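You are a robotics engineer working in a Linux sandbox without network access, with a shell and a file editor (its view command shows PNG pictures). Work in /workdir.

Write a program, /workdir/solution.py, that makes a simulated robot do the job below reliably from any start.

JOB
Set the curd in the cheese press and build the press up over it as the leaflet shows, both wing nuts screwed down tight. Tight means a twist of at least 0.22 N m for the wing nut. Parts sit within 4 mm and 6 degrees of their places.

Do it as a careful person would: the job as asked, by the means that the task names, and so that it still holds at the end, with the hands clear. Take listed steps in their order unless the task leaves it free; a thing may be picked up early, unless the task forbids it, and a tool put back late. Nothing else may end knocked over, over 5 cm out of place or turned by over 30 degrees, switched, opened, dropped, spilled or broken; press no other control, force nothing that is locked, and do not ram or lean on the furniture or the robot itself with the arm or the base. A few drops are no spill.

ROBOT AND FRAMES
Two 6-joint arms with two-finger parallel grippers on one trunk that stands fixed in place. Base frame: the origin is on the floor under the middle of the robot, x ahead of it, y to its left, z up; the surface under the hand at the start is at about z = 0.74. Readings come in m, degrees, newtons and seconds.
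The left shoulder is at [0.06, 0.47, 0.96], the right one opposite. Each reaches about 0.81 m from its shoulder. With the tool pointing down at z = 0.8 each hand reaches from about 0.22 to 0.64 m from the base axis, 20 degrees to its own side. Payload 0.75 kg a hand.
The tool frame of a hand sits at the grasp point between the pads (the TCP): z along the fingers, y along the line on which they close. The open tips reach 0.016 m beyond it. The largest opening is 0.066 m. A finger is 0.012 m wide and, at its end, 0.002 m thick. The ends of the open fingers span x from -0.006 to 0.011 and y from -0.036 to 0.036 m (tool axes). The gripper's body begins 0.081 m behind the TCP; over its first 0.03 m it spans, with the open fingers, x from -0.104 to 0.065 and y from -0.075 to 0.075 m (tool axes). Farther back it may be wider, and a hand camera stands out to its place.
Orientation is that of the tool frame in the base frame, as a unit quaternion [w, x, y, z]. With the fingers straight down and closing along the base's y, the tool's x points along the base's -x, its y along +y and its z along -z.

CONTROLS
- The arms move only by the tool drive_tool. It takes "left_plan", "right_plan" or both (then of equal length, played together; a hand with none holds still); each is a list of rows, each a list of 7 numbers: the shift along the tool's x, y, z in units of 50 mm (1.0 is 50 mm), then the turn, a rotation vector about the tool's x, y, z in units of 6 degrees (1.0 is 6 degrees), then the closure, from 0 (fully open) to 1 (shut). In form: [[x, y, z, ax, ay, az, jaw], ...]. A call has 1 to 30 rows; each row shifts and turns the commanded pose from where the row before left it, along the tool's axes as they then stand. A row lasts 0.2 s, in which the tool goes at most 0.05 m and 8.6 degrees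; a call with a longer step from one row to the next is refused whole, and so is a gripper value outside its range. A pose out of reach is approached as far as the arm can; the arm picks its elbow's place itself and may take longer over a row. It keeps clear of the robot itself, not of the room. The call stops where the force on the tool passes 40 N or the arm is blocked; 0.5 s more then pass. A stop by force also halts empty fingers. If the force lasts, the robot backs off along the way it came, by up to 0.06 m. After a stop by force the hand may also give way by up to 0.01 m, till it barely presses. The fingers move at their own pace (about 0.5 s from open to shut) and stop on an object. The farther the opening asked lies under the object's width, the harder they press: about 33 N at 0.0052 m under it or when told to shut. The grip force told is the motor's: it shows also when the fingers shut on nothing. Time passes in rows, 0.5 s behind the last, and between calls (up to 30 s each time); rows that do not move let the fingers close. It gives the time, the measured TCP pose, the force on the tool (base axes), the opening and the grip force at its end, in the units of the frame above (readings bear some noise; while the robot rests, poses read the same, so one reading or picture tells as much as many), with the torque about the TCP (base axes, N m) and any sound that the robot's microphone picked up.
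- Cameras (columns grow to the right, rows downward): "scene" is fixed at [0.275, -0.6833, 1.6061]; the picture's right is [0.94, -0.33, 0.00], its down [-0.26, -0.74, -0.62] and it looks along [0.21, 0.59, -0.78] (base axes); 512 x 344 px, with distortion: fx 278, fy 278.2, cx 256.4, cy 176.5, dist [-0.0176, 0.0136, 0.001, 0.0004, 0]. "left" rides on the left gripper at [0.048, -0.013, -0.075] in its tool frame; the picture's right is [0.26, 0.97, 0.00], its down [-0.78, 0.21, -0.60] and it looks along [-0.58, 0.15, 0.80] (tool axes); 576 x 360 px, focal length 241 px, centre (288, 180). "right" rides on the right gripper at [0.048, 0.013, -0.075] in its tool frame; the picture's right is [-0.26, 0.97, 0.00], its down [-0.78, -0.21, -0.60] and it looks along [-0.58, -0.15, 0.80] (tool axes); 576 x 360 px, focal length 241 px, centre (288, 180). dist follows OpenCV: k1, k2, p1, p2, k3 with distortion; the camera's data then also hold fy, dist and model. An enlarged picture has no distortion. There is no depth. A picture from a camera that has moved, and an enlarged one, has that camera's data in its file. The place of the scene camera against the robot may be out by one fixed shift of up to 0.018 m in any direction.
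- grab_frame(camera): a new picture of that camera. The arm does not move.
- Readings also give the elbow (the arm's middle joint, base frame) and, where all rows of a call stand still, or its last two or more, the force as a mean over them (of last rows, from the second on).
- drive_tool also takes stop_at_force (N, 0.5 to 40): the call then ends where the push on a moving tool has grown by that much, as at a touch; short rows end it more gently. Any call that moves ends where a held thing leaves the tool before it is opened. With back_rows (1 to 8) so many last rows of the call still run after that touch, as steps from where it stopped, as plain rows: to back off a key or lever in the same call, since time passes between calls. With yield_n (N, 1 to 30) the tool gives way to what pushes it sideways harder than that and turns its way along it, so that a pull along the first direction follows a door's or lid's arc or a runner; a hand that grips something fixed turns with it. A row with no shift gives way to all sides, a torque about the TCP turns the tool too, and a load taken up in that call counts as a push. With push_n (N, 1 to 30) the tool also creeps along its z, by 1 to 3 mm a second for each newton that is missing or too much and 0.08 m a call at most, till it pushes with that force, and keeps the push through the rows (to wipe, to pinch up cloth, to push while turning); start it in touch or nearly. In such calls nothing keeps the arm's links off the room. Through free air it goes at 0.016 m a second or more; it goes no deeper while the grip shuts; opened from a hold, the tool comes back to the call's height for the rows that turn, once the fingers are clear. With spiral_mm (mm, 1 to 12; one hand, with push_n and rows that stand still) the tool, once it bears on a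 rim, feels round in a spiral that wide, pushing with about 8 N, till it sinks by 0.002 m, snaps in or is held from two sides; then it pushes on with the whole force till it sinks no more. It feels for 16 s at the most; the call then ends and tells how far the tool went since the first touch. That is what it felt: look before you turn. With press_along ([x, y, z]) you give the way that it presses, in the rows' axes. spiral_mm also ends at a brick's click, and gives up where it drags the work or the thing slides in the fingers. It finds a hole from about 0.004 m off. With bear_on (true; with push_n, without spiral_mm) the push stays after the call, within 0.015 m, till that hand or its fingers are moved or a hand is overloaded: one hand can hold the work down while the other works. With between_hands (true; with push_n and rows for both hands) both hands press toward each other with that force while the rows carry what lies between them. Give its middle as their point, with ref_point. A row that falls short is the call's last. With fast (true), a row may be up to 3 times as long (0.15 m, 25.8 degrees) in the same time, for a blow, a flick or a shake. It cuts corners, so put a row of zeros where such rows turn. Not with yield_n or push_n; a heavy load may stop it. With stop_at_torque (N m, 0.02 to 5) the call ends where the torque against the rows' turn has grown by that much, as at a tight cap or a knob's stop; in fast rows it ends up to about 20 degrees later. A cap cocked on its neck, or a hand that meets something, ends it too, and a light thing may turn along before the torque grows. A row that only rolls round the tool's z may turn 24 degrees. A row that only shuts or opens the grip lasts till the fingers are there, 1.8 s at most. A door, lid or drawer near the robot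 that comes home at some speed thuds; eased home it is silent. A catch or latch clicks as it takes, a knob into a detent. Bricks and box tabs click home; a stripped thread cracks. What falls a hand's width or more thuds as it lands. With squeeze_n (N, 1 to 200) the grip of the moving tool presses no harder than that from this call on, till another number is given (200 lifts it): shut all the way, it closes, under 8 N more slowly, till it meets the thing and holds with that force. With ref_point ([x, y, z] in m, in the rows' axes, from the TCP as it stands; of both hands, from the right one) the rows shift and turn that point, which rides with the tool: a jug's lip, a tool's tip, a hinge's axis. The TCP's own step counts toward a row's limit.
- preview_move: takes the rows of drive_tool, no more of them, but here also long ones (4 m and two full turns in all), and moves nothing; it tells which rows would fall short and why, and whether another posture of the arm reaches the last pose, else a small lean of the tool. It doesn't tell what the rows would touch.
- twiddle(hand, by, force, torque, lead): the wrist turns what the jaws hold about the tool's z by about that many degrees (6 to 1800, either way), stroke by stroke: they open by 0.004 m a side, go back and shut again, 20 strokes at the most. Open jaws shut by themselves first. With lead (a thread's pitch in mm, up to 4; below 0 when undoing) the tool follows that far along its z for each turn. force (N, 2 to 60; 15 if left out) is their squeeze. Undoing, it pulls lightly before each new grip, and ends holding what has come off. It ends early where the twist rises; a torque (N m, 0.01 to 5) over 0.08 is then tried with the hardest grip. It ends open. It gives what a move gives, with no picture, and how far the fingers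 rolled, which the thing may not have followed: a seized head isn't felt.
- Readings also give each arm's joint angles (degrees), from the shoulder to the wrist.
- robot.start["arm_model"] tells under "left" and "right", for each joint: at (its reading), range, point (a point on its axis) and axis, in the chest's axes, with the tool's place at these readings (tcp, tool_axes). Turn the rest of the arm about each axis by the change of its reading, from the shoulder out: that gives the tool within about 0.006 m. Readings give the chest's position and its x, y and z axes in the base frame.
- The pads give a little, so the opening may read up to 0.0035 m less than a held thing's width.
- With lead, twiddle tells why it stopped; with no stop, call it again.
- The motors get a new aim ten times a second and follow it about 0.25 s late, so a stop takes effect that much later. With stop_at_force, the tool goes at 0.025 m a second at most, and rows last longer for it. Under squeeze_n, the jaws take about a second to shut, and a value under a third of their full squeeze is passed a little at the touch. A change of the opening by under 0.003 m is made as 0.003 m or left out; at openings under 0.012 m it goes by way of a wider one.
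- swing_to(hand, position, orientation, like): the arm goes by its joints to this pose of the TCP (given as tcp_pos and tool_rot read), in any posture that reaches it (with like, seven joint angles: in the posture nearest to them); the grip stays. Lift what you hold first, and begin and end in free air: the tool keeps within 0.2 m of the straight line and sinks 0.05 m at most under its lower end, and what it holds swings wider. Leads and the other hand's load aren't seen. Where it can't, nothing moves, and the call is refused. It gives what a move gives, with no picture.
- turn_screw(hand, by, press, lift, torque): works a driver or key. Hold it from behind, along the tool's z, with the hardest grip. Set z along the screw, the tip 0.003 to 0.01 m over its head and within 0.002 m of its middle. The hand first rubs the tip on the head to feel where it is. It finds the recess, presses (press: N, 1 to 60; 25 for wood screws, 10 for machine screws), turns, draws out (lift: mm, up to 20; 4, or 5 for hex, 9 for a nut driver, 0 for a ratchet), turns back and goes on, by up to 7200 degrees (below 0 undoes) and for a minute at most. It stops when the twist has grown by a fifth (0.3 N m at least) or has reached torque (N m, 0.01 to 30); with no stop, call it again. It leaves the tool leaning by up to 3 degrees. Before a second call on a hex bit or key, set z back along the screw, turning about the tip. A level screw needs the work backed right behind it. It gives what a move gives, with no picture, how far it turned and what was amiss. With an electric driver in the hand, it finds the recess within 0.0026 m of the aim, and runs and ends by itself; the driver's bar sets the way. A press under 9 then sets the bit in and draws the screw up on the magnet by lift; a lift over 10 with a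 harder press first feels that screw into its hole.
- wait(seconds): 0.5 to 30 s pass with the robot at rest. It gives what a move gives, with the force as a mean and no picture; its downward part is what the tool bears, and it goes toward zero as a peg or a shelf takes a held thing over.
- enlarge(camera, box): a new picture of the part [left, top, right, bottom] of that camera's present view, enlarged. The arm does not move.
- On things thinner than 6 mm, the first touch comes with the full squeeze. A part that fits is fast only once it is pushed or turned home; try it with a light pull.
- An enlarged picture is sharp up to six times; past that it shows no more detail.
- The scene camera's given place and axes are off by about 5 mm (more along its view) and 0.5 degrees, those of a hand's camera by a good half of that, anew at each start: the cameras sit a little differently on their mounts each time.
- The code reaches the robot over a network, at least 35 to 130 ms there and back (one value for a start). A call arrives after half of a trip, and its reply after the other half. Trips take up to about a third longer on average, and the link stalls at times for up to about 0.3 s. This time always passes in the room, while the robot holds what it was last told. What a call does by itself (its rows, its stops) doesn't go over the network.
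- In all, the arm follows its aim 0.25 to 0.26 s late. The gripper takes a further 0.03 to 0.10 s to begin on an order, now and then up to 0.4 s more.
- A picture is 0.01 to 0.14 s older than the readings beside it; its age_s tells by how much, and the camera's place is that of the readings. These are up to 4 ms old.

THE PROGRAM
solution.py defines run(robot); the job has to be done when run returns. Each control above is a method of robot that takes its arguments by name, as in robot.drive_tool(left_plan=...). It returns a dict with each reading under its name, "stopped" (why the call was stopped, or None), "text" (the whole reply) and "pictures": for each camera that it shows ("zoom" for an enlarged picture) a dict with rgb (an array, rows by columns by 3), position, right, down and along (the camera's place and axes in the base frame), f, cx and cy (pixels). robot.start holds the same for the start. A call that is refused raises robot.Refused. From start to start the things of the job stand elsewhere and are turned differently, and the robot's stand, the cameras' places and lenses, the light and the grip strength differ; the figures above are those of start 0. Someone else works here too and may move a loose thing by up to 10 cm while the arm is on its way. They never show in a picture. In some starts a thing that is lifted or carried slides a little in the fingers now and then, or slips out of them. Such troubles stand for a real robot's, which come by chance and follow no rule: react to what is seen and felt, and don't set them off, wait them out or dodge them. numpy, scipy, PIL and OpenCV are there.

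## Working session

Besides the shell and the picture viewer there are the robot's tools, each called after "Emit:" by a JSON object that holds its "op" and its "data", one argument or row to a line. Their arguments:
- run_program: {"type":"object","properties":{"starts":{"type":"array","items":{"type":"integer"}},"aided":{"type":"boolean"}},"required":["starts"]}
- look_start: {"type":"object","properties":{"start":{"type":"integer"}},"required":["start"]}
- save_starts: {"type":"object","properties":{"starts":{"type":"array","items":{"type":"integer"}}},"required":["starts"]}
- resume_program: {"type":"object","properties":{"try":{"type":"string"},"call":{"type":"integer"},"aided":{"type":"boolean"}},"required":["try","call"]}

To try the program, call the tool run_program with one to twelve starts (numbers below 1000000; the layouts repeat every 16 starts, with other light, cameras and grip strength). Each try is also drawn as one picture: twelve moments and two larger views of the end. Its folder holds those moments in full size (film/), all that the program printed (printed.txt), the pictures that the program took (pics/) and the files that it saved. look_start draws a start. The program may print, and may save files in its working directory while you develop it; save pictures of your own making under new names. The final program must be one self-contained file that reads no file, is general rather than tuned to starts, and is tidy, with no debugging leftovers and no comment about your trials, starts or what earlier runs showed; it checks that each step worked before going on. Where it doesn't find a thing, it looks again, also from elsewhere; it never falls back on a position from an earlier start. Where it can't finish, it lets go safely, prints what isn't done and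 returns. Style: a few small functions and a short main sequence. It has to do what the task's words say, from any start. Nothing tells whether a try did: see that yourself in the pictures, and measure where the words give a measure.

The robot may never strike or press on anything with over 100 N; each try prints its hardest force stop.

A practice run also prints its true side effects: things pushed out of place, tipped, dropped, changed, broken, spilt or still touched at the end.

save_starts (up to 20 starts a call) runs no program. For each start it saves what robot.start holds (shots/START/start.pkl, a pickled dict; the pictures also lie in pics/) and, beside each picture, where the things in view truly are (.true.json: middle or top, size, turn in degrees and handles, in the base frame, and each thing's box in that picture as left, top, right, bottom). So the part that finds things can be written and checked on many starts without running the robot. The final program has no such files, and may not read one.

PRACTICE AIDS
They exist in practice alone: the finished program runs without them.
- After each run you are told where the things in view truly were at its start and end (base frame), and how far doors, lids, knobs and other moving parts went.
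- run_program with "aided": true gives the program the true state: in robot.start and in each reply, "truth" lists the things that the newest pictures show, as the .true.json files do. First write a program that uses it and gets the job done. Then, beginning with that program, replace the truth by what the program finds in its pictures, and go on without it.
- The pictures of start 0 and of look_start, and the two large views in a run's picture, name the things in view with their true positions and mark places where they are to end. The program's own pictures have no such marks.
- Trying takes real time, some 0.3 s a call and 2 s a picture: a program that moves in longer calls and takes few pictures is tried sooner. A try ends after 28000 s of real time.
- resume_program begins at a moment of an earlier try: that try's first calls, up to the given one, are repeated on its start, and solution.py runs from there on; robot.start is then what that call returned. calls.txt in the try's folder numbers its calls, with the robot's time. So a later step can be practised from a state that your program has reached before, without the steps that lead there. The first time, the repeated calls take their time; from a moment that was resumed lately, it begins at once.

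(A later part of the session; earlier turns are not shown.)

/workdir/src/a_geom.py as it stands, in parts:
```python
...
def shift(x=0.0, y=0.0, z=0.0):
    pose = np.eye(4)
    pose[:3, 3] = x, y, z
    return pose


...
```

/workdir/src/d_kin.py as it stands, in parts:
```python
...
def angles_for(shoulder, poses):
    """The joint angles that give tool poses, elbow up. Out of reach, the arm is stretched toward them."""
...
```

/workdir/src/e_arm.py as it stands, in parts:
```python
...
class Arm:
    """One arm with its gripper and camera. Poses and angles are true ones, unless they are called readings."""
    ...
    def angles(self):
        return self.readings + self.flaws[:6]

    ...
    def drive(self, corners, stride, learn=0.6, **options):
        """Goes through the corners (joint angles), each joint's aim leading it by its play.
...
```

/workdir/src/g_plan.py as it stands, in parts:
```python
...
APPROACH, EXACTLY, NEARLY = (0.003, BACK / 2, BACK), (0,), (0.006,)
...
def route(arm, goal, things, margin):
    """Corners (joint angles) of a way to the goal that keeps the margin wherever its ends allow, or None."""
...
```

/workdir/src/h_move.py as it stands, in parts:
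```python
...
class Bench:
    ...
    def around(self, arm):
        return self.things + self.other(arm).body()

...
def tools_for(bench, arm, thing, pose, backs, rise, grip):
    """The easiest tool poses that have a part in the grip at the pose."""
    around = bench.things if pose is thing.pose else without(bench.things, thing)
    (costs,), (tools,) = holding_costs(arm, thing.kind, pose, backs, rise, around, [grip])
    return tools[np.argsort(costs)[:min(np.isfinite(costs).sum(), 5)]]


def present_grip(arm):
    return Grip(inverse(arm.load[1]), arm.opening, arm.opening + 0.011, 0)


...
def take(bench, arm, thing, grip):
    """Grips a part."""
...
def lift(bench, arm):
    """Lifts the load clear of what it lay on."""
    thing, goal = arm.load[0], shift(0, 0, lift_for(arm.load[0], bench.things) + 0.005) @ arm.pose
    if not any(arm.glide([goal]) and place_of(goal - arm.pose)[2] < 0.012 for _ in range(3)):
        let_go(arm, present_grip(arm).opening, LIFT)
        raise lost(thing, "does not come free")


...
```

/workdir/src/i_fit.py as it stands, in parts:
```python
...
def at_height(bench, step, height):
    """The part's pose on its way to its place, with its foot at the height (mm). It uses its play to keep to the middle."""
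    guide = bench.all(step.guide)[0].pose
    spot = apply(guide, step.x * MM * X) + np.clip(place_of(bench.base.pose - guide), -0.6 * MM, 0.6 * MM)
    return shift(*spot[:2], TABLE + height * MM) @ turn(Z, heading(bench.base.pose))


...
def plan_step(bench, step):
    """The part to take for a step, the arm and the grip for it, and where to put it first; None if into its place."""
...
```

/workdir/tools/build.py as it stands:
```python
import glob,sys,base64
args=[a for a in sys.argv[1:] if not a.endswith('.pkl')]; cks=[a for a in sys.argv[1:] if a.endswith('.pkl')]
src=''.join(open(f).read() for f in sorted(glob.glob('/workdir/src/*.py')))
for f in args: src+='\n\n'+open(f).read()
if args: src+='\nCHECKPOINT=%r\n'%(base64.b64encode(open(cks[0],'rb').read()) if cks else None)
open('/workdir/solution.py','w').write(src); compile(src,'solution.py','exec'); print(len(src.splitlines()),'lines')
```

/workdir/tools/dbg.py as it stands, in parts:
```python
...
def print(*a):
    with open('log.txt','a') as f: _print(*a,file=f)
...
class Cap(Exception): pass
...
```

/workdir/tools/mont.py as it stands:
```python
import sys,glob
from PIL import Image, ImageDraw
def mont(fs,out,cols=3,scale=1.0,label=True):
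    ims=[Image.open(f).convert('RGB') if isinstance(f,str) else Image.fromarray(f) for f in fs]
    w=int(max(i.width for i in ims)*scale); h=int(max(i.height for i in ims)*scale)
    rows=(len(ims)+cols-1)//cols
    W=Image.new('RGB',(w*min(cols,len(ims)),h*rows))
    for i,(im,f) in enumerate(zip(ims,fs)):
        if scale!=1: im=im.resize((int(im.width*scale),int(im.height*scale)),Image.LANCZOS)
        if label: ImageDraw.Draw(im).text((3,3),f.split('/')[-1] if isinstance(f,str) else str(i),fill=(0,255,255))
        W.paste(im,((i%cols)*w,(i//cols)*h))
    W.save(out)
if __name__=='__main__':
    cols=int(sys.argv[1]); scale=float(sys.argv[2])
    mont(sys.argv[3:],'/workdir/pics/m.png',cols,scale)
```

```bash
cd /workdir; for s in 68 72 74 79; do echo == $s; grep -n -A14 "^PLAN hoop" runs/046_start$s/log.txt | grep -v "picked" | cut -c1-230 | head -34; grep leaflet runs/046_start$s/log.txt | tail -2 | cut -c1-200; done
```

```text
== 68
100:PLAN hoop [696. 185.  -1.] tilt 0 yaw 0 left lean 30 [ -0. -47.  73.] final call 233
101-  o47 hoop match 0.78 step [-0.36  0.05  0.28 -0.12  0.11 -0.01] call 236
102-  o48 hoop match 0.79 step [-0.03 -0.4  -0.07 -0.08  0.14 -0.01] call 242
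103-  STOPPED call 252 stopped in row 5 (left hand): the force on the tool passed its limit at 40 N (th of 19 [0.6295, 0.1221, 0.8424] [28.5, 55.4, 0.0, 47.3, 12.7, 49.8, -17.9]
104-TROUBLE the left arm was stopped on its way call 252 in ['find_mouth', 'carry', 'go', 'travel']
105-  o49 hoop match 0.75 step [ 0.38 -1.81 -0.6  -1.1   0.53 -0.41] call 255
106-  o51 hoop match 0.82 step [ 0.97 -0.19  0.38 -0.1   0.15  0.  ] call 268
108-  close hoop [540.  40.  38.] -> ['hoop 1.84 [541.  40.   0.] tilt 0 yaw -0'] call 268
109-  examined hoop True [541.  40.   0.] tilt 0 yaw -0 moved [ 1. -0.  0.] call 268
110-  o53 base match 0.74 step [ 0.26 -0.85 -1.08 -0.19  0.11 -0.16] call 272
112-  close base [368.  41. 118.] -> ['base 2.11 [369.  40.  -1.] tilt 0 yaw 89'] call 272
113-  examined base True [369.  40.   0.] tilt 0 yaw 89 moved [ 0. -1.  0.] call 272
114-SURVEY errors leaflet ?, board 2, hoop 211, follower 3, bar 2, bar 3, block 3, washer 3, washer 2, spring 1, nut 2, spring 2, nut 1 call 272 t 628
115:PLAN hoop [541.  40.   0.] tilt 0 yaw -0 left lean 20 [  1. -47.  73.] final call 272
116-  o54 hoop match 0.78 step [-0.56  0.5   0.07  0.04 -0.1   0.  ] call 275
117-  o55 hoop match 0.75 step [ 0.02 -0.36  0.06 -0.05  0.04 -0.  ] call 279
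118-  o56 hoop match 0.79 step [ 0.7  -1.73  0.19 -0.18 -0.09 -0.51] call 286
119-  o58 dish match 0.85 step [-0.36  1.17  0.99 -0.    0.   -0.  ] call 290
120-  o59 hoop match 0.79 step [-0.06  0.07 -0.15 -0.    0.1   0.03] call 292
121-  mouth [-0.36  1.17  0.99] q [-56.  37.  82.  -9.  43.  26.]
122-  o60 hoop match 0.75 step [ 0.32  0.17  0.25  0.06 -0.31  0.09] call 298
123-  sink 34.7 [ 1.66 -0.99 -0.23 -0.49  0.43] F [-3.1  3.9  6.7] m 0.75 o60 call 298
124-  o61 hoop match 0.76 step [ 0.48  0.18  0.38  0.06 -0.49  0.11] call 300
125-  sink 34.9 [ 1.61 -1.05 -0.26 -0.9   0.51] F [-2.7  2.   6. ] m 0.76 o61 call 300
126-  o62 hoop match 0.78 step [-0.57 -0.51 -0.52 -0.21  0.61 -0.27] call 305
127-  sink 31.9 [-0.23 -0.74 -0.52  0.27 -0.71] F [ 1.5 -1.  -0.1] m 0.78 o62 call 305
128-  o64 base match 0.70 step [-0.33  0.54 -0.4  -0.    0.   -0.06] call 314
129-  o66 hoop match 0.71 step [ 0.03 -1.65 -0.1  -0.59  0.11  0.01] call 314
SURVEY errors leaflet ?, board ?, washer 219, nut 4, nut 2, washer 26 call 1505 t 2793
SURVEY errors leaflet ?, board ?, washer 218, nut 3, nut 1, washer 26 call 1673 t 3178
== 72
75:PLAN hoop [663.  74.   1.] tilt 0 yaw 0 left lean 40 [ -2. -47.  73.] final call 205
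76-  o36 hoop match 0.78 step [-1.25  1.64  0.8   0.04  0.3   0.01] call 208
77-  o37 hoop match 0.72 step [-0.4   0.05 -0.46 -0.02  0.07 -0.01] call 210
78-  STOPPED call 216 stopped in row 3 (left hand): the force on the tool passed its limit at 40 N (th of 16 [0.6094, 0.0421, 0.8355] [36.2, 58.5, 0.0, 45.1, 9.2, 40.5, -14.4]
79-TROUBLE the left arm was stopped on its way call 216 in ['find_mouth', 'carry', 'go', 'travel']
80-  STOPPED call 217 stopped in row 3 (left hand): the force on the tool passed its limit at 40 N (th of 5 [0.6128, 0.046, 0.8377] [35.9, 58.2, 0.0, 45.2, 8.8, 40.4, -13.8]
81-  STOPPED call 218 stopped in row 3 (left hand): the force on the tool passed its limit at 40 N (th of 30 [0.5911, 0.0452, 0.8171] [37.0, 58.1, 0.0, 47.8, 8.4, 42.5, -13.2]
82-TROUBLE the left arm was stopped on its way call 218 in ['set_down', 'carry', 'go', 'travel']
83-  o38 hoop match 0.79 step [ 0.89  7.91  0.01  7.85 -0.58  0.72] call 222
84-  o40 hoop match 0.81 step [ 0.56  0.36  1.36 -0.12  0.48  0.  ] call 234
86-  close hoop [280. 220.  38.] -> ['hoop 1.81 [281. 220.   1.] tilt 0 yaw -0'] call 234
87-  examined hoop True [281. 220.   1.] tilt 0 yaw -0 moved [1. 0. 1.] call 234
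88-  o42 base match 0.73 step [ 0.12 -0.2  -0.06  0.02 -0.07  0.07] call 238
--
93:PLAN hoop [281. 220.   1.] tilt 0 yaw -0 left lean 10 [  5. -47.  71.] final call 238
94-  o43 hoop match 0.83 step [-0.02 -0.02  0.66  0.1  -0.17 -0.02] call 241
95-  o44 hoop match 0.82 step [ 0.09  0.62  0.08  0.05 -0.09 -0.01] call 245
96-  o45 hoop match 0.79 step [-1.14  0.29 -4.94  1.29  0.57 -0.34] call 252
97-  o47 dish match 0.82 step [-0.37  0.69  1.76 -0.    0.    0.  ] call 256
98-  o48 hoop match 0.77 step [-0.32 -0.04  0.06  0.02  0.2  -0.04] call 258
99-  mouth [-0.37  0.69  1.76] q [-55.  56.  46.   7.  83.  50.]
100-  o49 hoop match 0.77 step [ 0.53 -0.27  0.48 -0.26 -0.49  0.01] call 262
101-  sink 35.8 [ 2.18 -2.07 -0.65 -0.88 -0.11] F [-1.3 -0.6  3. ] m 0.77 o49 call 262
102-  o50 hoop match 0.75 step [-0.52  0.13 -0.37  0.11  0.44  0.  ] call 265
103-  sink 32.1 [ 1.48 -0.22  0.03  0.11  0.11] F [ 1.7 -2.2  3. ] m 0.75 o50 call 265
104-  o52 base match 0.72 step [-0.38  0.11  0.45  0.    0.   -0.07] call 274
105-  o54 hoop match 0.76 step [ 1.09 -0.07  0.59 -0.25  0.19  0.  ] call 274
106-  sighted hoop foot 30.9 [-0.  -1.8 30.6] tilt 0.3 o54
107-  TRUTH [0.435, 0.047] -91.0 dish[0, 1, 26]/0 hoop[0, 2, 30]/0 t 626
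SURVEY errors leaflet ?, board 2, hoop 407, follower 2, bar 1, bar 1, block 2, washer 2, spring 1, spring 1, nut 1, washer 2, nut 1 call 238 t 583
SURVEY errors leaflet ?, board 2, nut 123, nut 2 call 697 t 1131
== 74
91:PLAN hoop [663.  87.   1.] tilt 0 yaw -0 left lean 40 [ -2. -47.  73.] final call 222
92-  o42 hoop match 0.78 step [-0.21  0.39 -0.72 -0.1  -0.2   0.03] call 225
93-  o43 hoop match 0.73 step [-0.01  0.05 -0.    0.05  0.03 -0.  ] call 227
94-  STOPPED call 233 stopped in row 3 (left hand): the force on the tool passed its limit at 40 N (th of 19 [0.6087, 0.0527, 0.8395] [34.4, 56.8, 0.0, 47.6, 15.0, 41.0, -15.3]
95-TROUBLE the left arm was stopped on its way call 233 in ['find_mouth', 'carry', 'go', 'travel']
96-  STOPPED call 234 stopped in row 5 (left hand): the held thing left the tool; the commanded pose i of 5 [0.62, 0.054, 0.9015] [33.9, 52.7, 0.0, 45.0, 13.7, 43.8, -14.4]
97-TROUBLE the hoop slipped out of the fingers call 234 in ['raise_hand', 'drive', 'send', 'lost']
98-  o45 base match 0.70 step [ 0.09 -0.18  0.57  0.13 -0.13  0.07] call 242
100-  close base [371.   7. 118.] -> ['base 2.02 [371.   7.   0.] tilt 0 yaw 70'] call 242
101-  examined base True [371.   7.   0.] tilt 0 yaw 70 moved [ 0. -0.  0.] call 242
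103-  o47 hoop match 0.70 step [-0.68  0.91  0.36  0.6   0.98 -0.  ] call 252
105-  close hoop [630.  57.  38.] -> ['hoop 1.55 [630.  58.   1.] tilt 1 yaw 0'] call 252
--
107:PLAN hoop [630.  58.   1.] tilt 1 yaw 0 left lean 40 [ -2. -47.  73.] final call 252
108-  o48 hoop match 0.79 step [-0.33  0.94 -0.46 -0.43 -0.96 -0.01] call 255
109-  o49 hoop match 0.75 step [ 0.2  -0.33 -0.12 -0.08 -0.08  0.  ] call 258
110-  STOPPED call 264 stopped in row 4 (left hand): the force on the tool passed its limit at 40 N (th of 23 [0.5837, 0.0399, 0.8587] [37.3, 51.9, 0.0, 53.2, 11.1, 40.2, -10.6]
111-TROUBLE the left arm was stopped on its way call 264 in ['find_mouth', 'carry', 'go', 'travel']
112-  o50 hoop match 0.77 step [ 2.48  1.85 -0.85  0.3   0.95  1.19] call 267
113-  o52 hoop match 0.77 step [-0.15 -0.67  0.19  0.24 -0.09 -0.  ] call 279
115-  close hoop [300. 220.  38.] -> ['hoop 1.71 [300. 219.   0.] tilt 0 yaw -165'] call 279
116-  examined hoop True [300. 219.   0.] tilt 0 yaw -165 moved [-0. -1.  0.] call 279
117-  o54 base match 0.68 step [-0.31  0.56  0.38  0.14 -0.13 -0.02] call 283
119-  close base [371.   7. 118.] -> ['base 1.96 [371.   7.   0.] tilt 0 yaw 70'] call 283
120-  examined base True [371.   7.   0.] tilt 0 yaw 70 moved [-0.  1.  0.] call 283
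121-SURVEY errors leaflet ?, board 4, follower 4, bar 5, bar 5, block 2, washer 4, washer 5, nut 4, spring 6, spring 4, nut 2, hoop 390 call 283 t 640
122:PLAN hoop [300. 219.   0.] tilt 0 yaw -165 left lean 0 [  4. -47.  72.] final call 283
123-  o55 hoop match 0.82 step [-0.61  0.92  1.03 -0.06  0.   -0.  ] call 286
124-  o56 hoop match 0.81 step [-0.1   0.02 -0.09 -0.01 -0.09 -0.02] call 291
125-  o57 hoop match 0.79 step [-1.35 -0.44 -0.41  0.08  0.77 -0.18] call 297
126-  o59 dish match 0.89 step [ 0.68  0.45  0.61  0.   -0.   -0.  ] call 301
127-  o60 hoop match 0.79 step [-0.06  0.02 -0.02  0.02  0.02 -0.01] call 303
128-  mouth [0.68 0.45 0.61] q [-59.  49.  59.   1.  71.  66.]
129-  o61 hoop match 0.78 step [ 0.13  0.19  0.1   0.09 -0.11  0.08] call 306
SURVEY errors leaflet ?, board ?, bar 4, washer 4, washer 5, nut 4, spring 6, nut 2, spring 37 call 501 t 895
SURVEY errors leaflet ?, board 5, nut 4, nut 2, washer ? call 757 t 1219
== 79
90:PLAN hoop [688. 122.   0.] tilt 0 yaw -0 left lean 40 [ -2. -47.  73.] final call 223
91-  o41 hoop match 0.79 step [-1.05  0.4   0.15  0.08 -0.07  0.01] call 227
92-  o42 hoop match 0.73 step [ 0.18  0.46 -0.1   0.06  0.01 -0.  ] call 231
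93-  STOPPED call 237 stopped in row 3 (left hand): the force on the tool passed its limit at 40 N (th of 22 [0.6466, 0.0956, 0.8457] [29.4, 57.9, 0.0, 44.6, 16.3, 42.3, -27.2]
94-TROUBLE the left arm was stopped on its way call 237 in ['find_mouth', 'carry', 'go', 'travel']
95-  STOPPED call 238 stopped in row 5 (left hand): the force on the tool passed its limit at 40 N (th of 5 [0.6423, 0.1015, 0.8477] [29.3, 57.6, 0.0, 43.8, 14.8, 45.9, -25.9]
96-  STOPPED call 239 stopped in row 4 (left hand): the force on the tool passed its limit at 40 N (th of 30 [0.626, 0.0887, 0.8402] [31.1, 57.5, 0.0, 44.7, 13.3, 46.9, -23.9]
97-TROUBLE the left arm was stopped on its way call 239 in ['set_down', 'carry', 'go', 'travel']
98-  o43 hoop match 0.75 step [ 0.48  1.04  0.5  -0.68  1.44  0.87] call 244
99-  o45 hoop match 0.20 step [ 3.04 -5.47  0.47  1.01 -0.77  0.  ] call 259
101-  close hoop [300.   0.  38.] -> ['hoop 0.52 [309. -22.  17.] tilt 4 yaw 0'] call 259
102-  examined hoop False [300.   0.   0.] tilt 0 yaw -150 moved [0. 0. 0.] call 259
103-  o47 base match 0.64 step [ 0.71  0.48 -0.21 -0.1  -0.12  0.07] call 264
--
139:PLAN hoop [306. -23.  16.] tilt 18 yaw 2 right lean 10 [ 2. 47. 73.] final call 503
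140-  o60 hoop match 0.38 step [ 2.11  4.88 -0.16 -0.28 -0.24  3.08] call 506
141-  o61 hoop match 0.33 step [ 1.74 -0.23  0.09 -0.13 -0.12  1.46] call 509
142-TROUBLE the hoop is not where it was call 509 in ['fit_part', 'take', 'come_near', 'lost']
143-  o63 base match 0.66 step [ 0.58 -0.26  0.04 -0.17 -0.15  0.26] call 515
145-  close base [474.  -4. 118.] -> ['base 1.88 [474.  -5.   0.] tilt 0 yaw 86'] call 515
146-  examined base True [474.  -5.   0.] tilt 0 yaw 86 moved [ 1. -0.  0.] call 515
148-  o65 hoop match 0.35 step [  5.92  -7.02   1.16 -11.15  -6.49  -0.22] call 525
150-  close hoop [303. -16.  53.] -> ['hoop 0.77 [310. -25.  17.] tilt 18 yaw 1'] call 525
152-  o67 hoop match 0.27 step [-2.01 -2.5  -0.08 -4.47  0.1   0.14] call 539
--
169:PLAN hoop [304.  -8.   2.] tilt 7 yaw 0 right lean 20 [ 1. 47. 73.] final call 699
170-  o72 hoop match 0.21 step [-0.64 -0.18  0.05 -0.29  0.24 -2.76] call 703
171-TROUBLE the hoop is not where it was call 703 in ['fit_part', 'take', 'come_near', 'lost']
172-  o74 base match 0.74 step [-0.35  0.08 -0.24  0.   -0.03  0.03] call 709
174-  close base [474.  -4. 118.] -> ['base 2.11 [474.  -4.  -0.] tilt 0 yaw 86'] call 709
175-  examined base True [474.  -4.   0.] tilt 0 yaw 86 moved [-0.  0.  0.] call 709
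177-  o76 hoop match 0.28 step [ 2.78 -2.94 -0.32 -6.46 -0.6  -0.02] call 719
179-  close hoop [298.  -8.  37.] -> ['hoop 0.63 [301. -12.  -0.] tilt 8 yaw 0'] call 719
180-  o78 hoop match 0.28 step [ 1.12  1.25 -0.48 -1.43 -2.31 -0.01] call 723
SURVEY errors leaflet 2, board 2, follower 2, bar 2, bar 1, block 3, washer 2, washer 2, spring 298, spring 1, nut 2, nut 122, hoop 407 call 699 t 1226
SURVEY errors leaflet 2, board 2, follower 2, bar 1, bar 1, block 3, washer 2, washer 2, spring 298, spring 1, nut 2, nut 123 call 812 t 1397
```

```bash
cd /workdir; for s in 68 72 74 79; do grep -m1 "^leaflet" runs/046_start$s/log.txt | cut -c1-150; done; ls runs/046_start72/ck02*; sed -n 205,222p runs/046_start72/calls.txt; python3 tools/mont.py 2 1.0 runs/046_start72/o0037_hoop.jpg runs/046_start72/o0038_hoop.jpg runs/046_start68/o0048_hoop.jpg runs/046_start68/o0049_hoop.jpg;  grep -h "passed its limit" runs/04[2-4]*/log.txt | cut -c1-30,95-220 | head -20
```

```text
leaflet [ 764. -264.    0.] tilt 0 yaw -82 [([0.766, -0.258, 0.873], -83.0)] call 80
leaflet [ 776. -224.    0.] tilt 0 yaw -88 [([0.78, -0.222, 0.873], -88.0)] call 77
leaflet [ 728. -212.    0.] tilt 0 yaw -88 [([0.718, -0.232, 0.873], -88.0)] call 80
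leaflet [ 756. -244.    0.] tilt 0 yaw -84 [([0.757, -0.24, 0.873], -84.0)] call 81
runs/046_start72/ck0205_step1.pkl
runs/046_start72/ck0258_mouth1.pkl
runs/046_start72/ck0275_step2.pkl
runs/046_start72/ck0294_mouth2.pkl
205 536.2 s grab_frame
206 537.7 s drive_tool
207 542.3 s drive_tool
208 542.4 s enlarge
209 544.0 s drive_tool
210 544.0 s enlarge
211 545.2 s drive_tool
212 546.8 s drive_tool
213 548.0 s drive_tool
214 549.5 s drive_tool
215 550.7 s drive_tool
216 552.0 s drive_tool
217 553.1 s drive_tool
218 560.3 s drive_tool
219 562.0 s drive_tool
220 573.9 s drive_tool
221 576.9 s drive_tool
222 577.0 s enlarge
```

View /workdir/pics/m.png

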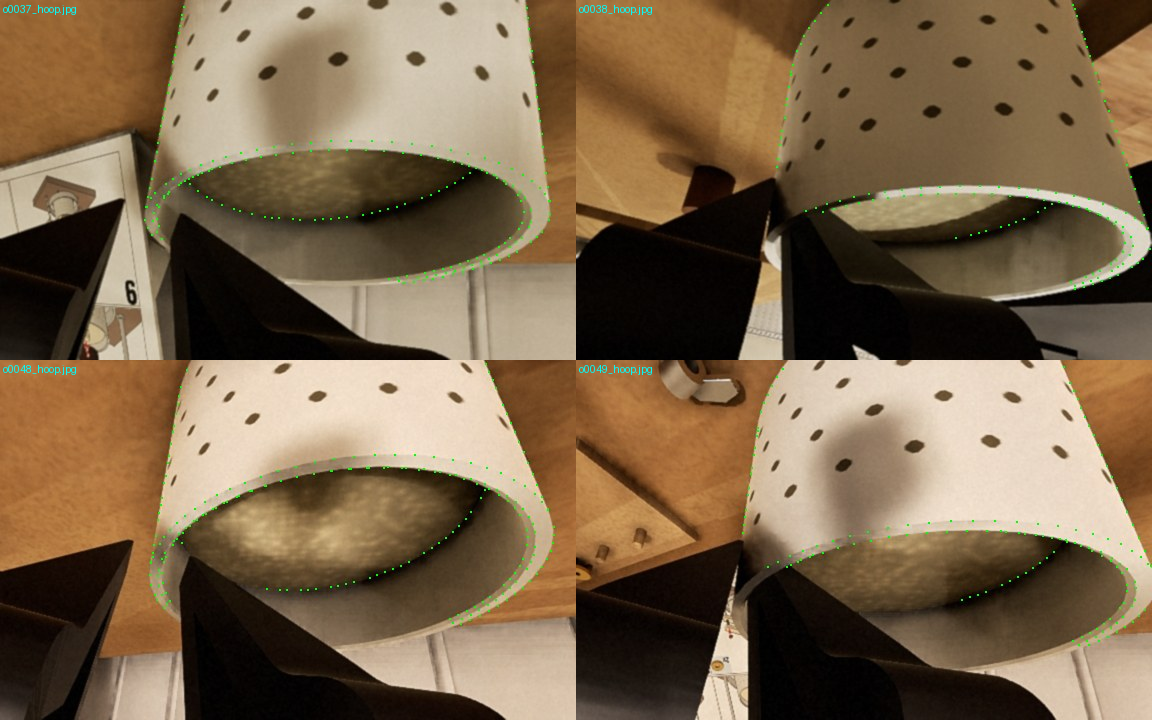

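```bash
cd /workdir; cat > tools/x21.py <<'E'
CAP=400
def say(arm,tag): print(tag,'q',arm.angles.round(1),'aim-read',(arm.aim-arm.readings).round(1),'sag',arm.sag.round(1),'z %.3f'%arm.pose[2,3],'F',arm.force,'T',arm.torque,'call',CALLS[0])
_send=Arm.send
def send(arm,orders,**k):
    if arm.load: print('   rows',[np.round(o[0]-arm.readings,1).tolist() for o in orders[:6]],len(orders))
    r=_send(arm,orders,**k)
    if arm.load: say(arm,'  sent %s'%r)
    if not r: print(arm.reply['text'][:1500])
    return r
Arm.send=send
def fit_part(bench,step):
    if step.kind!='hoop': return
    thing,arm,grip,stop=plan_step(bench,step); take(bench,arm,thing,grip); lift(bench,arm)
    home=arm.angles.copy(); say(arm,'lifted')
    pose=at_height(bench,step,step.entry); tools=tools_for(bench,arm,thing,pose,NEARLY,.02,present_grip(arm))
    way=route(arm,angles_for(arm.shoulder,shift(0,0,.02)@tools[0]),bench.around(arm),.03); print('way',way)
    arm.drive(np.repeat(way[:1],2,0),.036)
    for name,d in (('elbow+',[0,0,15,0,0,0]),('shoulder-',[0,-8,0,0,0,0]),('both',[0,-10,15,0,0,0]),('waist',[8,0,0,0,0,0])):
        for stride in (.036,.01):
            arm.drive([home-[0,6,0,0,0,0]]*2,.01); say(arm,'HOME')
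            arm.drive([home-[0,6,0,0,0,0]+d]*2,stride); say(arm,'AFTER %s %s'%(name,stride))
    raise Cap()
E
python3 tools/build.py tools/dbg.py tools/x21.py runs/046_start72/ck0205_step1.pkl
```

```text
2184 lines
```

Emit:
{"op": "resume_program", "data": {
  "try": "046_start72",
  "call": 205,
  "aided": true
}}

```text
start 72: the program ran to its end; ended at 588 s after 29 calls; force stops 4, the hardest at 40 N; side effects: cheese hoop is still touched; picture: runs/047_start72/film.png
truly, at the start (base frame, m): press base middle [0.435, 0.047, 0.857], turned -91.0 degrees; whey dish middle [0.397, 0.295, 0.752], turned -85.0 degrees; curd hoop middle [0.664, 0.076, 0.777], turned 11.0 degrees; round follower middle [0.663, 0.306, 0.756], turned -111.0 degrees; pusher block middle [0.377, 0.435, 0.762], turned 148.0 degrees; cross bar middle [0.265, -0.201, 0.749], turned -95.0 degrees; coil spring middle [0.3, 0.123, 0.76], turned -129.0 degrees; coil spring middle [0.605, -0.173, 0.76], turned -10.0 degrees; cross bar middle [0.404, -0.251, 0.749], turned -96.0 degrees; brass washer middle [0.535, -0.282, 0.757], turned -86.0 degrees; brass washer middle [0.539, -0.337, 0.757], turned -86.0 degrees; wing nut middle [0.613, -0.101, 0.748], turned 23.0 degrees; wing nut middle [0.482, -0.274, 0.756], turned -90.0 degrees; press parts board middle [0.509, -0.264, 0.751], turned -86.0 degrees
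truly, at the end (base frame, m): press base middle [0.435, 0.047, 0.857], turned -91.0 degrees; whey dish middle [0.436, 0.047, 0.778], turned -134.0 degrees; curd hoop middle [0.723, 0.159, 0.889], turned 21.0 degrees; round follower middle [0.663, 0.306, 0.756], turned -111.0 degrees; pusher block middle [0.377, 0.435, 0.762], turned 148.0 degrees; cross bar middle [0.265, -0.201, 0.749], turned -95.0 degrees; coil spring middle [0.3, 0.123, 0.76], turned -129.0 degrees; coil spring middle [0.605, -0.173, 0.76], turned -10.0 degrees; cross bar middle [0.404, -0.251, 0.749], turned -96.0 degrees; brass washer middle [0.535, -0.282, 0.757], turned -86.0 degrees; brass washer middle [0.539, -0.337, 0.757], turned -86.0 degrees; wing nut middle [0.613, -0.101, 0.748], turned 23.0 degrees; wing nut middle [0.482, -0.274, 0.756], turned -90.0 degrees; leaflet middle [0.78, -0.222, 0.873], turned -88.0 degrees; rennet jar middle [0.845, 0.47, 0.786], turned -100.0 degrees
```

```bash
cd /workdir; cut -c1-330 runs/047_start72/log.txt | head -120
```

```text
PLAN hoop [663.  74.   1.] tilt 0 yaw 0 left lean 40 [ -2. -47.  73.] final call 205
  o1 hoop match 0.76 step [-0.98  1.4   0.63  0.04  0.25 -0.01] call 208
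  o2 hoop match 0.72 step [-0.36  0.74 -0.11  0.03  0.12 -0.  ] call 211
   rows [[-0.0, -2.5, -0.1, 0.5, 0.5, -0.3], [-0.0, -3.2, -0.3, 0.7, 1.4, -0.6], [-0.0, -3.9, -0.5, 0.9, 2.2, -0.9], [-0.0, -4.5, -0.8, 1.1, 3.2, -1.1], [-0.0, -5.1, -1.3, 1.3, 4.1, -1.4]] 5
  sent True q [-35.3  72.5  29.6  -9.9  40.5  14.9] aim-read [-0.  -2.9 -0.6  0.4 -0.5 -0.1] sag [ 0.   1.  -0.3 -0.2  0.5 -0.1] z 0.834 F [  1.2  -0.8 -10.2] T [-0.22  0.03 -0.03] call 215
   rows [[-0.0, -3.1, -0.6, 0.5, -0.9, 0.1], [-0.0, -3.6, -0.9, 0.5, -1.0, 0.1]] 2
  sent True q [-35.2  71.9  28.8  -9.8  40.7  14.9] aim-read [-0.  -3.1 -0.1  0.4 -1.2  0.1] sag [ 0.   1.7 -0.  -0.3  0.6 -0.1] z 0.846 F [ 3.6 -1.1 -9.1] T [-0.13  0.19 -0.03] call 216
lifted q [-35.2  71.9  28.8  -9.8  40.7  14.9] aim-read [-0.  -3.1 -0.1  0.4 -1.2  0.1] sag [ 0.   2.  -0.2 -0.3  0.8 -0.1] z 0.846 F [ 3.6 -1.1 -9.1] T [-0.13  0.19 -0.03] call 216
way [[-52.58  35.11  55.08  16.98  52.88 -26.94]
 [-59.02  43.83  78.95  41.85  26.61 -60.49]]
   rows [[-1.3, -5.3, 1.9, 2.0, -0.2, -2.6], [-2.5, -7.5, 3.8, 3.7, 0.8, -5.3], [-4.7, -12.0, 7.1, 7.0, 2.4, -10.5], [-6.8, -16.6, 10.4, 10.4, 3.9, -15.7], [-9.0, -21.2, 13.7, 13.7, 5.4, -21.0], [-11.2, -25.8, 17.0, 17.1, 6.9, -26.2]] 10
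  STOPPED call 217 stopped in row 3 (left hand): the force on the tool passed its limit at 40 N (th of 10 [0.6135, 0.0425, 0.8332] [36.2, 59.7, 0.0, 43.1, 7.9, 41.2, -12.6]
  sent False q [-36.5  71.   31.8  -8.   41.2  11.3] aim-read [0. 0. 0. 0. 0. 0.] sag [ 0.   2.  -0.2 -0.3  0.8 -0.1] z 0.834 F [-14.6   9.9  -2.3] T [-0.02  0.29  0.02] call 217
time: 552.5
left_tcp_pos: [0.6135, 0.0425, 0.8332]
left_tool_rot: [0.289, 0.359, 0.879, -0.122]
left_force: [-14.6, 9.9, -2.3]
left_torque: [-0.02, 0.29, 0.02]
left_opening: 0.0047
left_grasp_force: 24.5
left_joint angles: [36.2, 59.7, 0.0, 43.1, 7.9, 41.2, -12.6]
left_elbow: [0.2928, 0.299, 1.0599]
right_tcp_pos: [0.1194, -0.2707, 1.102]
right_tool_rot: [0.032, -0.645, 0.763, -0.019]
right_force: [0.0, -0.1, 0.5]
right_torque: [0.05, -0.01, 0.02]
right_opening: 0.0661
right_grasp_force: 0.0
right_joint angles: [77.2, -29.1, 0.0, 109.5, -4.0, 98.1, -3.8]
right_elbow: [0.0389, -0.562, 1.2509]
left joints allow a turn about the tool's z of: [160.0, -180.0]
chest position: [-0.0, -0.0, 0.9601]
chest axes: [[1.0, 0.0, -0.0001], [0.0, 1.0, 0.0], [0.0001, 0.0, 1.0]]
stops so far: 1, the hardest at 40 N
stopped in row 3 (left hand): the force on the tool passed its limit at 40 N (the readings are from after the stop); the commanded pose is now the measured one
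   rows [[0.2, -1.7, -0.3, 0.0, -0.4, 0.3], [0.4, -3.4, -0.5, 0.0, -0.8, 0.6], [0.5, -3.9, -0.8, -0.2, -1.1, 1.0], [0.7, -4.4, -1.1, -0.3, -1.1, 1.3], [0.8, -4.9, -1.4, -0.5, -1.2, 1.7], [0.9, -5.4, -1.7, -0.7, -1.2, 2.0]] 12
  sent True q [-35.   64.   29.8  -9.4  38.9  15.1] aim-read [ 0.  -0.9 -1.3 -0.1  0.8  0. ] sag [ 0.   2.  -0.2 -0.3  0.8 -0.1] z 0.942 F [ 9.4 -6.9 -7. ] T [-0.13  0.22  0.11] call 218
HOME q [-35.   64.   29.8  -9.4  38.9  15.1] aim-read [ 0.  -0.9 -1.3 -0.1  0.8  0. ] sag [ 0.2  0.8  0.5 -0.1 -0.2  0. ] z 0.942 F [ 9.4 -6.9 -7. ] T [-0.13  0.22  0.11] call 218
   rows [[-0.3, -0.2, 1.1, -0.1, 0.8, -0.0], [-0.5, 0.5, 3.4, -0.1, 0.8, -0.0], [-0.6, 1.0, 6.9, -0.2, 1.3, -0.3], [-0.7, 1.5, 10.4, -0.3, 1.7, -0.3], [-0.7, 2.0, 13.8, -0.4, 2.2, -0.4], [-0.7, 2.0, 13.8, -0.4, 2.2, -0.4]] 6
  sent True q [-35.1  66.   41.8  -9.6  41.2  15.3] aim-read [-0.6 -0.1  1.9 -0.1 -0.1 -0.6] sag [ 0.2  0.8  0.5 -0.1 -0.2  0. ] z 0.825 F [ 1.9 -0.3 -0.3] T [-0.11  0.08 -0.04] call 219
AFTER elbow+ 0.036 q [-35.1  66.   41.8  -9.6  41.2  15.3] aim-read [-0.6 -0.1  1.9 -0.1 -0.1 -0.6] sag [ 0.3  0.9 -0.7  0.   0.1  0.3] z 0.825 F [ 1.9 -0.3 -0.3] T [-0.11  0.08 -0.04] call 219
   rows [[-0.3, -0.9, -0.8, -0.0, -0.1, -0.3], [-0.3, -0.9, -2.0, -0.0, -0.3, -0.5], [-0.3, -0.9, -3.2, -0.0, -0.3, -0.5], [-0.3, -0.9, -4.4, -0.0, -0.4, -0.6], [-0.6, -0.9, -5.6, -0.1, -0.4, -0.6], [-0.6, -0.9, -6.7, -0.1, -0.5, -0.6]] 12
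  sent True q [-35.3  66.1  29.8  -9.9  40.3  14.7] aim-read [-0.5 -1.  -0.7  0.1  0.1 -0.2] sag [ 0.3  0.9 -0.7  0.   0.1  0.3] z 0.912 F [ 3.  -2.3 -8.4] T [-0.15  0.12  0.09] call 220
HOME q [-35.3  66.1  29.8  -9.9  40.3  14.7] aim-read [-0.5 -1.  -0.7  0.1  0.1 -0.2] sag [ 0.2  0.9 -0.1 -0.1 -0.1  0.1] z 0.912 F [ 3.  -2.3 -8.4] T [-0.15  0.12  0.09] call 220
   rows [[-0.2, -0.9, 1.6, 0.1, 0.1, -0.1], [-0.2, -0.9, 2.8, 0.1, 0.1, -0.1], [-0.2, -0.9, 4.0, 0.1, 0.4, -0.1], [-0.2, -0.9, 5.1, 0.1, 0.4, 0.1], [-0.2, -1.8, 6.3, 0.1, 0.4, 0.1], [-0.2, -1.8, 7.5, 0.2, 0.4, 0.1]] 13
  sent True q [-35.3  65.3  44.   -9.4  40.2  14.8] aim-read [-0.3 -1.1  0.2 -0.2  0.7  0.1] sag [ 0.2  0.9 -0.1 -0.1 -0.1  0.1] z 0.820 F [ 17.6 -10.9  -7.1] T [-0.11  0.2   0.03] call 221
AFTER elbow+ 0.01 q [-35.3  65.3  44.   -9.4  40.2  14.8] aim-read [-0.3 -1.1  0.2 -0.2  0.7  0.1] sag [ 0.2  0.5  0.   0.1 -0.4  0.1] z 0.820 F [ 17.6 -10.9  -7.1] T [-0.11  0.2   0.03] call 221
   rows [[-0.2, -0.5, -1.7, -0.1, 0.4, -0.1], [-0.2, 0.4, -3.0, -0.3, 0.6, -0.1], [-0.2, 0.4, -4.2, -0.3, 0.6, -0.1], [-0.2, 0.5, -5.5, -0.3, 0.7, -0.1], [-0.2, 0.5, -6.8, -0.3, 0.7, -0.1], [-0.2, 0.6, -8.0, -0.4, 0.8, -0.1]] 13
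  sent True q [-35.2  65.6  29.7 -10.3  40.5  15.4] aim-read [-0.3  0.6 -1.4  0.3  0.7 -0.4] sag [ 0.2  0.5  0.   0.1 -0.4  0.1] z 0.919 F [-17.1  11.1  -5.9] T [-0.22  0.01  0.04] call 222
HOME q [-35.2  65.6  29.7 -10.3  40.5  15.4] aim-read [-0.3  0.6 -1.4  0.3  0.7 -0.4] sag [ 0.3  0.3  0.6 -0.2 -0.5  0.4] z 0.919 F [-17.1  11.1  -5.9] T [-0.22  0.01  0.04] call 222
   rows [[-0.3, -1.5, -1.3, 0.4, 0.6, -0.6], [-0.3, -3.7, -1.3, 0.5, 0.5, -0.7], [-0.3, -6.2, -1.6, 0.7, 0.7, -0.9], [-0.3, -8.8, -1.9, 0.8, 0.7, -1.0], [-0.3, -8.8, -1.9, 0.8, 0.7, -1.0]] 5
  STOPPED call 223 stopped in row 4 (left hand): the force on the tool passed its limit at 40 N (th of 5 [0.6342, 0.0395, 0.9228] [34.9, 54.0, 0.0, 40.8, 10.5, 40.6, -16.5]
  sent False q [-35.3  65.4  29.5 -10.4  40.5  15.1] aim-read [0. 0. 0. 0. 0. 0.] sag [ 0.3  0.3  0.6 -0.2 -0.5  0.4] z 0.924 F [ 3.2 -2.3 -1. ] T [-0.06  0.08  0.03] call 223
time: 567.8
left_tcp_pos: [0.6342, 0.0395, 0.9228]
left_tool_rot: [0.36, 0.362, 0.848, -0.141]
left_force: [3.2, -2.3, -1.0]
left_torque: [-0.06, 0.08, 0.03]
left_opening: 0.0045
left_grasp_force: 25.0
left_joint angles: [34.9, 54.0, 0.0, 40.8, 10.5, 40.6, -16.5]
left_elbow: [0.288, 0.3109, 1.088]
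right_tcp_pos: [0.1193, -0.2708, 1.1021]
right_tool_rot: [0.033, -0.645, 0.763, -0.019]
right_force: [0.8, -0.1, 0.3]
right_torque: [-0.02, 0.0, 0.04]
right_opening: 0.0661
right_grasp_force: 0.0
right_joint angles: [77.2, -29.1, 0.0, 109.5, -4.0, 98.1, -3.8]
right_elbow: [0.0389, -0.562, 1.2509]
left joints allow a turn about the tool's z of: [160.0, -190.0]
chest position: [-0.0, -0.0, 0.9601]
chest axes: [[1.0, 0.0, -0.0001], [0.0, 1.0, 0.0], [0.0001, 0.0, 1.0]]
stops so far: 2, the hardest at 40 N
stopped in row 4 (left hand): the force on the tool passed its limit at 40 N (the readings are from after the stop); the commanded pose is now the measured one
AFTER shoulder- 0.036 q [-35.3  65.4  29.5 -10.4  40.5  15.1] aim-read [0. 0. 0. 0. 0. 0.] sag [ 0.3  0.3  0.6 -0.2 -0.5  0.4] z 0.924 F [ 3.2 -2.3 -1. ] T [-0.06  0.08  0.03] call 223
   rows [[0.1, 1.0, -1.7, 0.9, 0.8, -0.8], [0.1, 1.0, -1.7, 0.9, 0.8, -0.8]] 2
  sent True q [-35.2  66.6  28.1  -9.8  41.8  14.4] aim-read [ 0.  -0.2 -0.3  0.4 -0.5 -0.1] sag [ 0.3  0.3  0.6 -0.2 -0.5  0.4] z 0.915 F [-19.8  13.4  -4.4] T [-0.22  0.01 -0.03] call 224
HOME q [-35.2  66.6  28.1  -9.8  41.8  14.4] aim-read [ 0.  -0.2 -0.3  0.4 -0.5 -0.1] sag [ 0.3  0.7  0.2 -0.3  0.2  0.1] z 0.915 F [-19.8  13.4  -4.4] T [-0.22  0.01 -0.03] call 224
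   rows [[-0.3, -2.3, 0.2, 0.3, -0.4, -0.1], [-0.3, -3.1, 0.3, 0.3, -0.5, 0.1], [-0.3, -3.9, 0.4, 0.3, -0.6, 0.1], [-0.3, -4.7, 0.4, 0.3, -0.7, 0.2], [-0.3, -5.5, 0.5, 0.3, -0.8, 0.2], [-0.3, -6.3, 0.5, 0.3, -0.9, 0.3]] 12
  sent True q [-35.3  58.1  30.1  -9.2  40.3  14.9] aim-read [-0.2 -1.7 -1.1 -0.2  0.   0. ] sag [ 0.3  0.7  0.2 -0.3  0.2  0.1] z 1.010 F [ 17.  -10.6  -3.4] T [ 0.05  0.38 -0.09] call 225
AFTER shoulder- 0.01 q [-35.3  58.1  30.1  -9.2  40.3  14.9] aim-read [-0.2 -1.7 -1.1 -0.2  0.   0. ] sag [ 0.2  0.9  1.   0.1 -0.   0.1] z 1.010 F [ 17.  -10.6  -3.4] T [ 0.05  0.38 -0.09] call 225
   rows [[-0.2, 0.8, -1.5, -0.2, 0.0, -0.1], [-0.2, 1.7, -1.7, -0.3, 0.3, -0.1], [-0.2, 2.5, -1.8, -0.3, 0.3, -0.1], [-0.2, 3.4, -1.9, -0.4, 0.4, -0.1], [-0.2, 4.3, -2.1, -0.5, 0.4, -0.1], [-0.2, 5.1, -2.2, -0.5, 0.4, -0.1]] 10
  sent True q [-35.4  65.6  28.6  -9.4  40.6  13.9] aim-read [ 0.2  0.3 -1.2 -0.5  0.2  0.9] sag [ 0.2  0.9  1.   0.1 -0.   0.1] z 0.928 F [-15.3  10.2  -3.5] T [-0.16  0.31  0.03] call 226
HOME q [-35.4  65.6  28.6  -9.4  40.6  13.9] aim-read [ 0.2  0.3 -1.2 -0.5  0.2  0.9] sag [ 0.1  0.6  0.9  0.3 -0.1 -0.5] z 0.928 F [-15.3  10.2  -3.5] T [-0.16  0.31  0.03] call 226
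   rows [[0.0, -1.5, 0.7, -0.5, 0.1, 0.9], [-0.1, -3.4, 2.5, -0.5, 0.1, 0.8], [0.2, -5.3, 5.6, -0.5, 0.1, 1.0], [0.2, -7.2, 8.6, -0.6, 0.1, 1.2], [0.3, -9.1, 11.6, -0.7, 0.3, 1.4], [0.3, -11.0, 14.7, -0.8, 0.3, 1.6]] 7
  STOPPED call 227 stopped in row 5 (left hand): the force on the tool passed its limit at 40 N (th of 7 [0.6186, 0.05, 0.8971] [35.0, 52.3, 0.0, 46.8, 10.1, 41.1, -15.9]
  sent False q [-35.4  63.7  35.4  -9.9  41.   14.5] aim-read [0. 0. 0. 0. 0. 0.] sag [ 0.1  0.6  0.9  0.3 -0.1 -0.5] z 0.898 F [-17.3  12.   -4.5] T [-0.22 -0.01 -0.03] call 227
time: 575.8
left_tcp_pos: [0.6186, 0.05, 0.8971]
left_tool_rot: [0.322, 0.364, 0.864, -0.132]
left_force: [-17.3, 12.0, -4.5]
left_torque: [-0.22, -0.01, -0.03]
left_opening: 0.0045
left_grasp_force: 24.5
left_joint angles: [35.0, 52.3, 0.0, 46.8, 10.1, 41.1, -15.9]
left_elbow: [0.284, 0.3131, 1.096]
right_tcp_pos: [0.1193, -0.2708, 1.1021]
right_tool_rot: [0.033, -0.645, 0.763, -0.019]
right_force: [0.9, 0.0, 0.2]
right_torque: [-0.04, -0.01, 0.02]
right_opening: 0.0661
right_grasp_force: 0.0
right_joint angles: [77.2, -29.1, 0.0, 109.5, -4.0, 98.1, -3.8]
right_elbow: [0.0389, -0.562, 1.2509]
left joints allow a turn about the tool's z of: [160.0, -190.0]
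chest position: [-0.0, -0.0, 0.9601]
chest axes: [[1.0, 0.0, -0.0001], [0.0, 1.0, 0.0], [0.0001, 0.0, 1.0]]
stops so far: 3, the hardest at 40 N
stopped in row 5 (left hand): the force on the tool passed its limit at 40 N (the readings are from after the stop); the commanded pose is now the measured one
AFTER both 0.036 q [-35.4  63.7  35.4  -9.9  41.   14.5] aim-read [0. 0. 0. 0. 0. 0.] sag [ 0.1  0.6  0.9  0.3 -0.1 -0.5] z 0.898 F [-17.3  12.   -4.5] T [-0.22 -0.01 -0.03] call 227
   rows [[-0.1, 0.7, -2.9, -0.3, -0.2, 0.7], [0.2, 1.3, -4.6, -0.2, -0.2, 0.8], [0.2, 1.8, -6.3, -0.2, -0.3, 0.9], [0.3, 2.4, -7.9, -0.1, -0.4, 1.0], [0.3, 2.4, -7.9, -0.1, -0.4, 1.0]] 5
  sent True q [-35.3  65.7  28.6 -10.3  40.3  15.3] aim-read [ 0.2  0.5 -1.1  0.3  0.3  0.3] sag [ 0.1  0.6  0.9  0.3 -0.1 -0.5] z 0.928 F [-20.5  13.5  -4.6] T [-0.21  0.07  0.1 ] call 228
HOME q [-35.3  65.7  28.6 -10.3  40.3  15.3] aim-read [ 0.2  0.5 -1.1  0.3  0.3  0.3] sag [ 0.1  0.5  0.8 -0.  -0.3 -0.3] z 0.928 F [-20.5  13.5  -4.6] T [-0.21  0.07  0.1 ] call 228
   rows [[0.0, -1.4, 0.8, 0.2, 0.4, 0.1], [-0.1, -3.2, 2.6, 0.2, 0.5, 0.0], [-0.1, -5.2, 5.7, 0.3, 0.6, -0.0], [-0.1, -7.1, 8.7, 0.4, 0.7, -0.1], [-0.1, -9.0, 11.7, 0.5, 0.8, -0.2], [-0.1, -11.0, 14.8, 0.6, 0.8, -0.3]] 7
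  STOPPED call 229 stopped in row 5 (left hand): the force on the tool passed its limit at 40 N (th of 7 [0.6234, 0.0485, 0.894] [34.9, 53.7, 0.0, 45.0, 10.0, 40.9, -16.3]
  sent False q [-35.2  65.   33.8 -10.1  40.7  15.1] aim-read [0. 0. 0. 0. 0. 0.] sag [ 0.1  0.5  0.8 -0.  -0.3 -0.3] z 0.895 F [-14.   10.1  -3.3] T [ 0.01  0.25 -0.07] call 229
time: 578.7
left_tcp_pos: [0.6234, 0.0485, 0.894]
left_tool_rot: [0.327, 0.366, 0.861, -0.132]
```

```bash
cd /workdir
cat > tools/x21.py <<'E'
CAP=600
_steps=in_steps; RATE=[None]
def in_steps(shoulder,corners,stride):
    if RATE[0] is None or stride==0.048: return _steps(shoulder,corners,stride)
    return np.concatenate([np.linspace(a,b,int(abs(b-a)[1]/RATE[0])+2)[1:] for a,b in zip(corners,corners[1:])])
def fit_part(bench,step):
    if step.kind!='hoop': return
    thing,arm,grip,stop=plan_step(bench,step); take(bench,arm,thing,grip); lift(bench,arm)
    home=arm.angles-[0,7,0,0,0,0]
    for e in (29,20,42):
        h=home+[0,-(e-29)*.6,e-29,0,0,0]
        for d in ([0,-10,15,0,0,0],[0,-10,7,0,0,0]):
            for rate in (.4,.7,1.0,1.4,2.0):
                RATE[0]=None; arm.drive([h]*2,.01); arm.drive([h]*2,.01)
                RATE[0]=rate; r=arm.drive([h+d],.01); print('TEST e',e,d[1:3],rate,r,'q',arm.angles[1:3].round(1),'F',arm.force,'sag',arm.sag[1:3])
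                if not r and rate>.6: break
    raise Cap()
E
python3 tools/build.py tools/dbg.py tools/x21.py runs/046_start72/ck0205_step1.pkl
```

```text
2179 lines
```

Emit:
{"op": "resume_program", "data": {
  "try": "046_start72",
  "call": 205,
  "aided": true
}}

```text
start 72: the program ran to its end; ended at 689 s after 82 calls; force stops 11, the hardest at 40 N; side effects: cheese hoop is still touched; picture: runs/048_start72/film.png
truly, at the start (base frame, m): press base middle [0.435, 0.047, 0.857], turned -91.0 degrees; whey dish middle [0.397, 0.295, 0.752], turned -85.0 degrees; curd hoop middle [0.664, 0.076, 0.777], turned 11.0 degrees; round follower middle [0.663, 0.306, 0.756], turned -111.0 degrees; pusher block middle [0.377, 0.435, 0.762], turned 148.0 degrees; cross bar middle [0.265, -0.201, 0.749], turned -95.0 degrees; coil spring middle [0.3, 0.123, 0.76], turned -129.0 degrees; coil spring middle [0.605, -0.173, 0.76], turned -10.0 degrees; cross bar middle [0.404, -0.251, 0.749], turned -96.0 degrees; brass washer middle [0.535, -0.282, 0.757], turned -86.0 degrees; brass washer middle [0.539, -0.337, 0.757], turned -86.0 degrees; wing nut middle [0.613, -0.101, 0.748], turned 23.0 degrees; wing nut middle [0.482, -0.274, 0.756], turned -90.0 degrees; press parts board middle [0.509, -0.264, 0.751], turned -86.0 degrees
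truly, at the end (base frame, m): press base middle [0.435, 0.047, 0.857], turned -91.0 degrees; whey dish middle [0.436, 0.047, 0.778], turned -134.0 degrees; curd hoop middle [0.623, 0.106, 0.956], turned 13.0 degrees; round follower middle [0.663, 0.306, 0.756], turned -111.0 degrees; pusher block middle [0.377, 0.435, 0.762], turned 148.0 degrees; cross bar middle [0.265, -0.201, 0.749], turned -95.0 degrees; coil spring middle [0.3, 0.123, 0.76], turned -129.0 degrees; coil spring middle [0.605, -0.173, 0.76], turned -10.0 degrees; cross bar middle [0.404, -0.251, 0.749], turned -96.0 degrees; brass washer middle [0.535, -0.282, 0.757], turned -86.0 degrees; brass washer middle [0.539, -0.337, 0.757], turned -86.0 degrees; wing nut middle [0.613, -0.101, 0.748], turned 23.0 degrees; wing nut middle [0.482, -0.274, 0.756], turned -90.0 degrees; leaflet middle [0.78, -0.222, 0.873], turned -88.0 degrees; press parts board middle [0.509, -0.264, 0.751], turned -86.0 degrees
```

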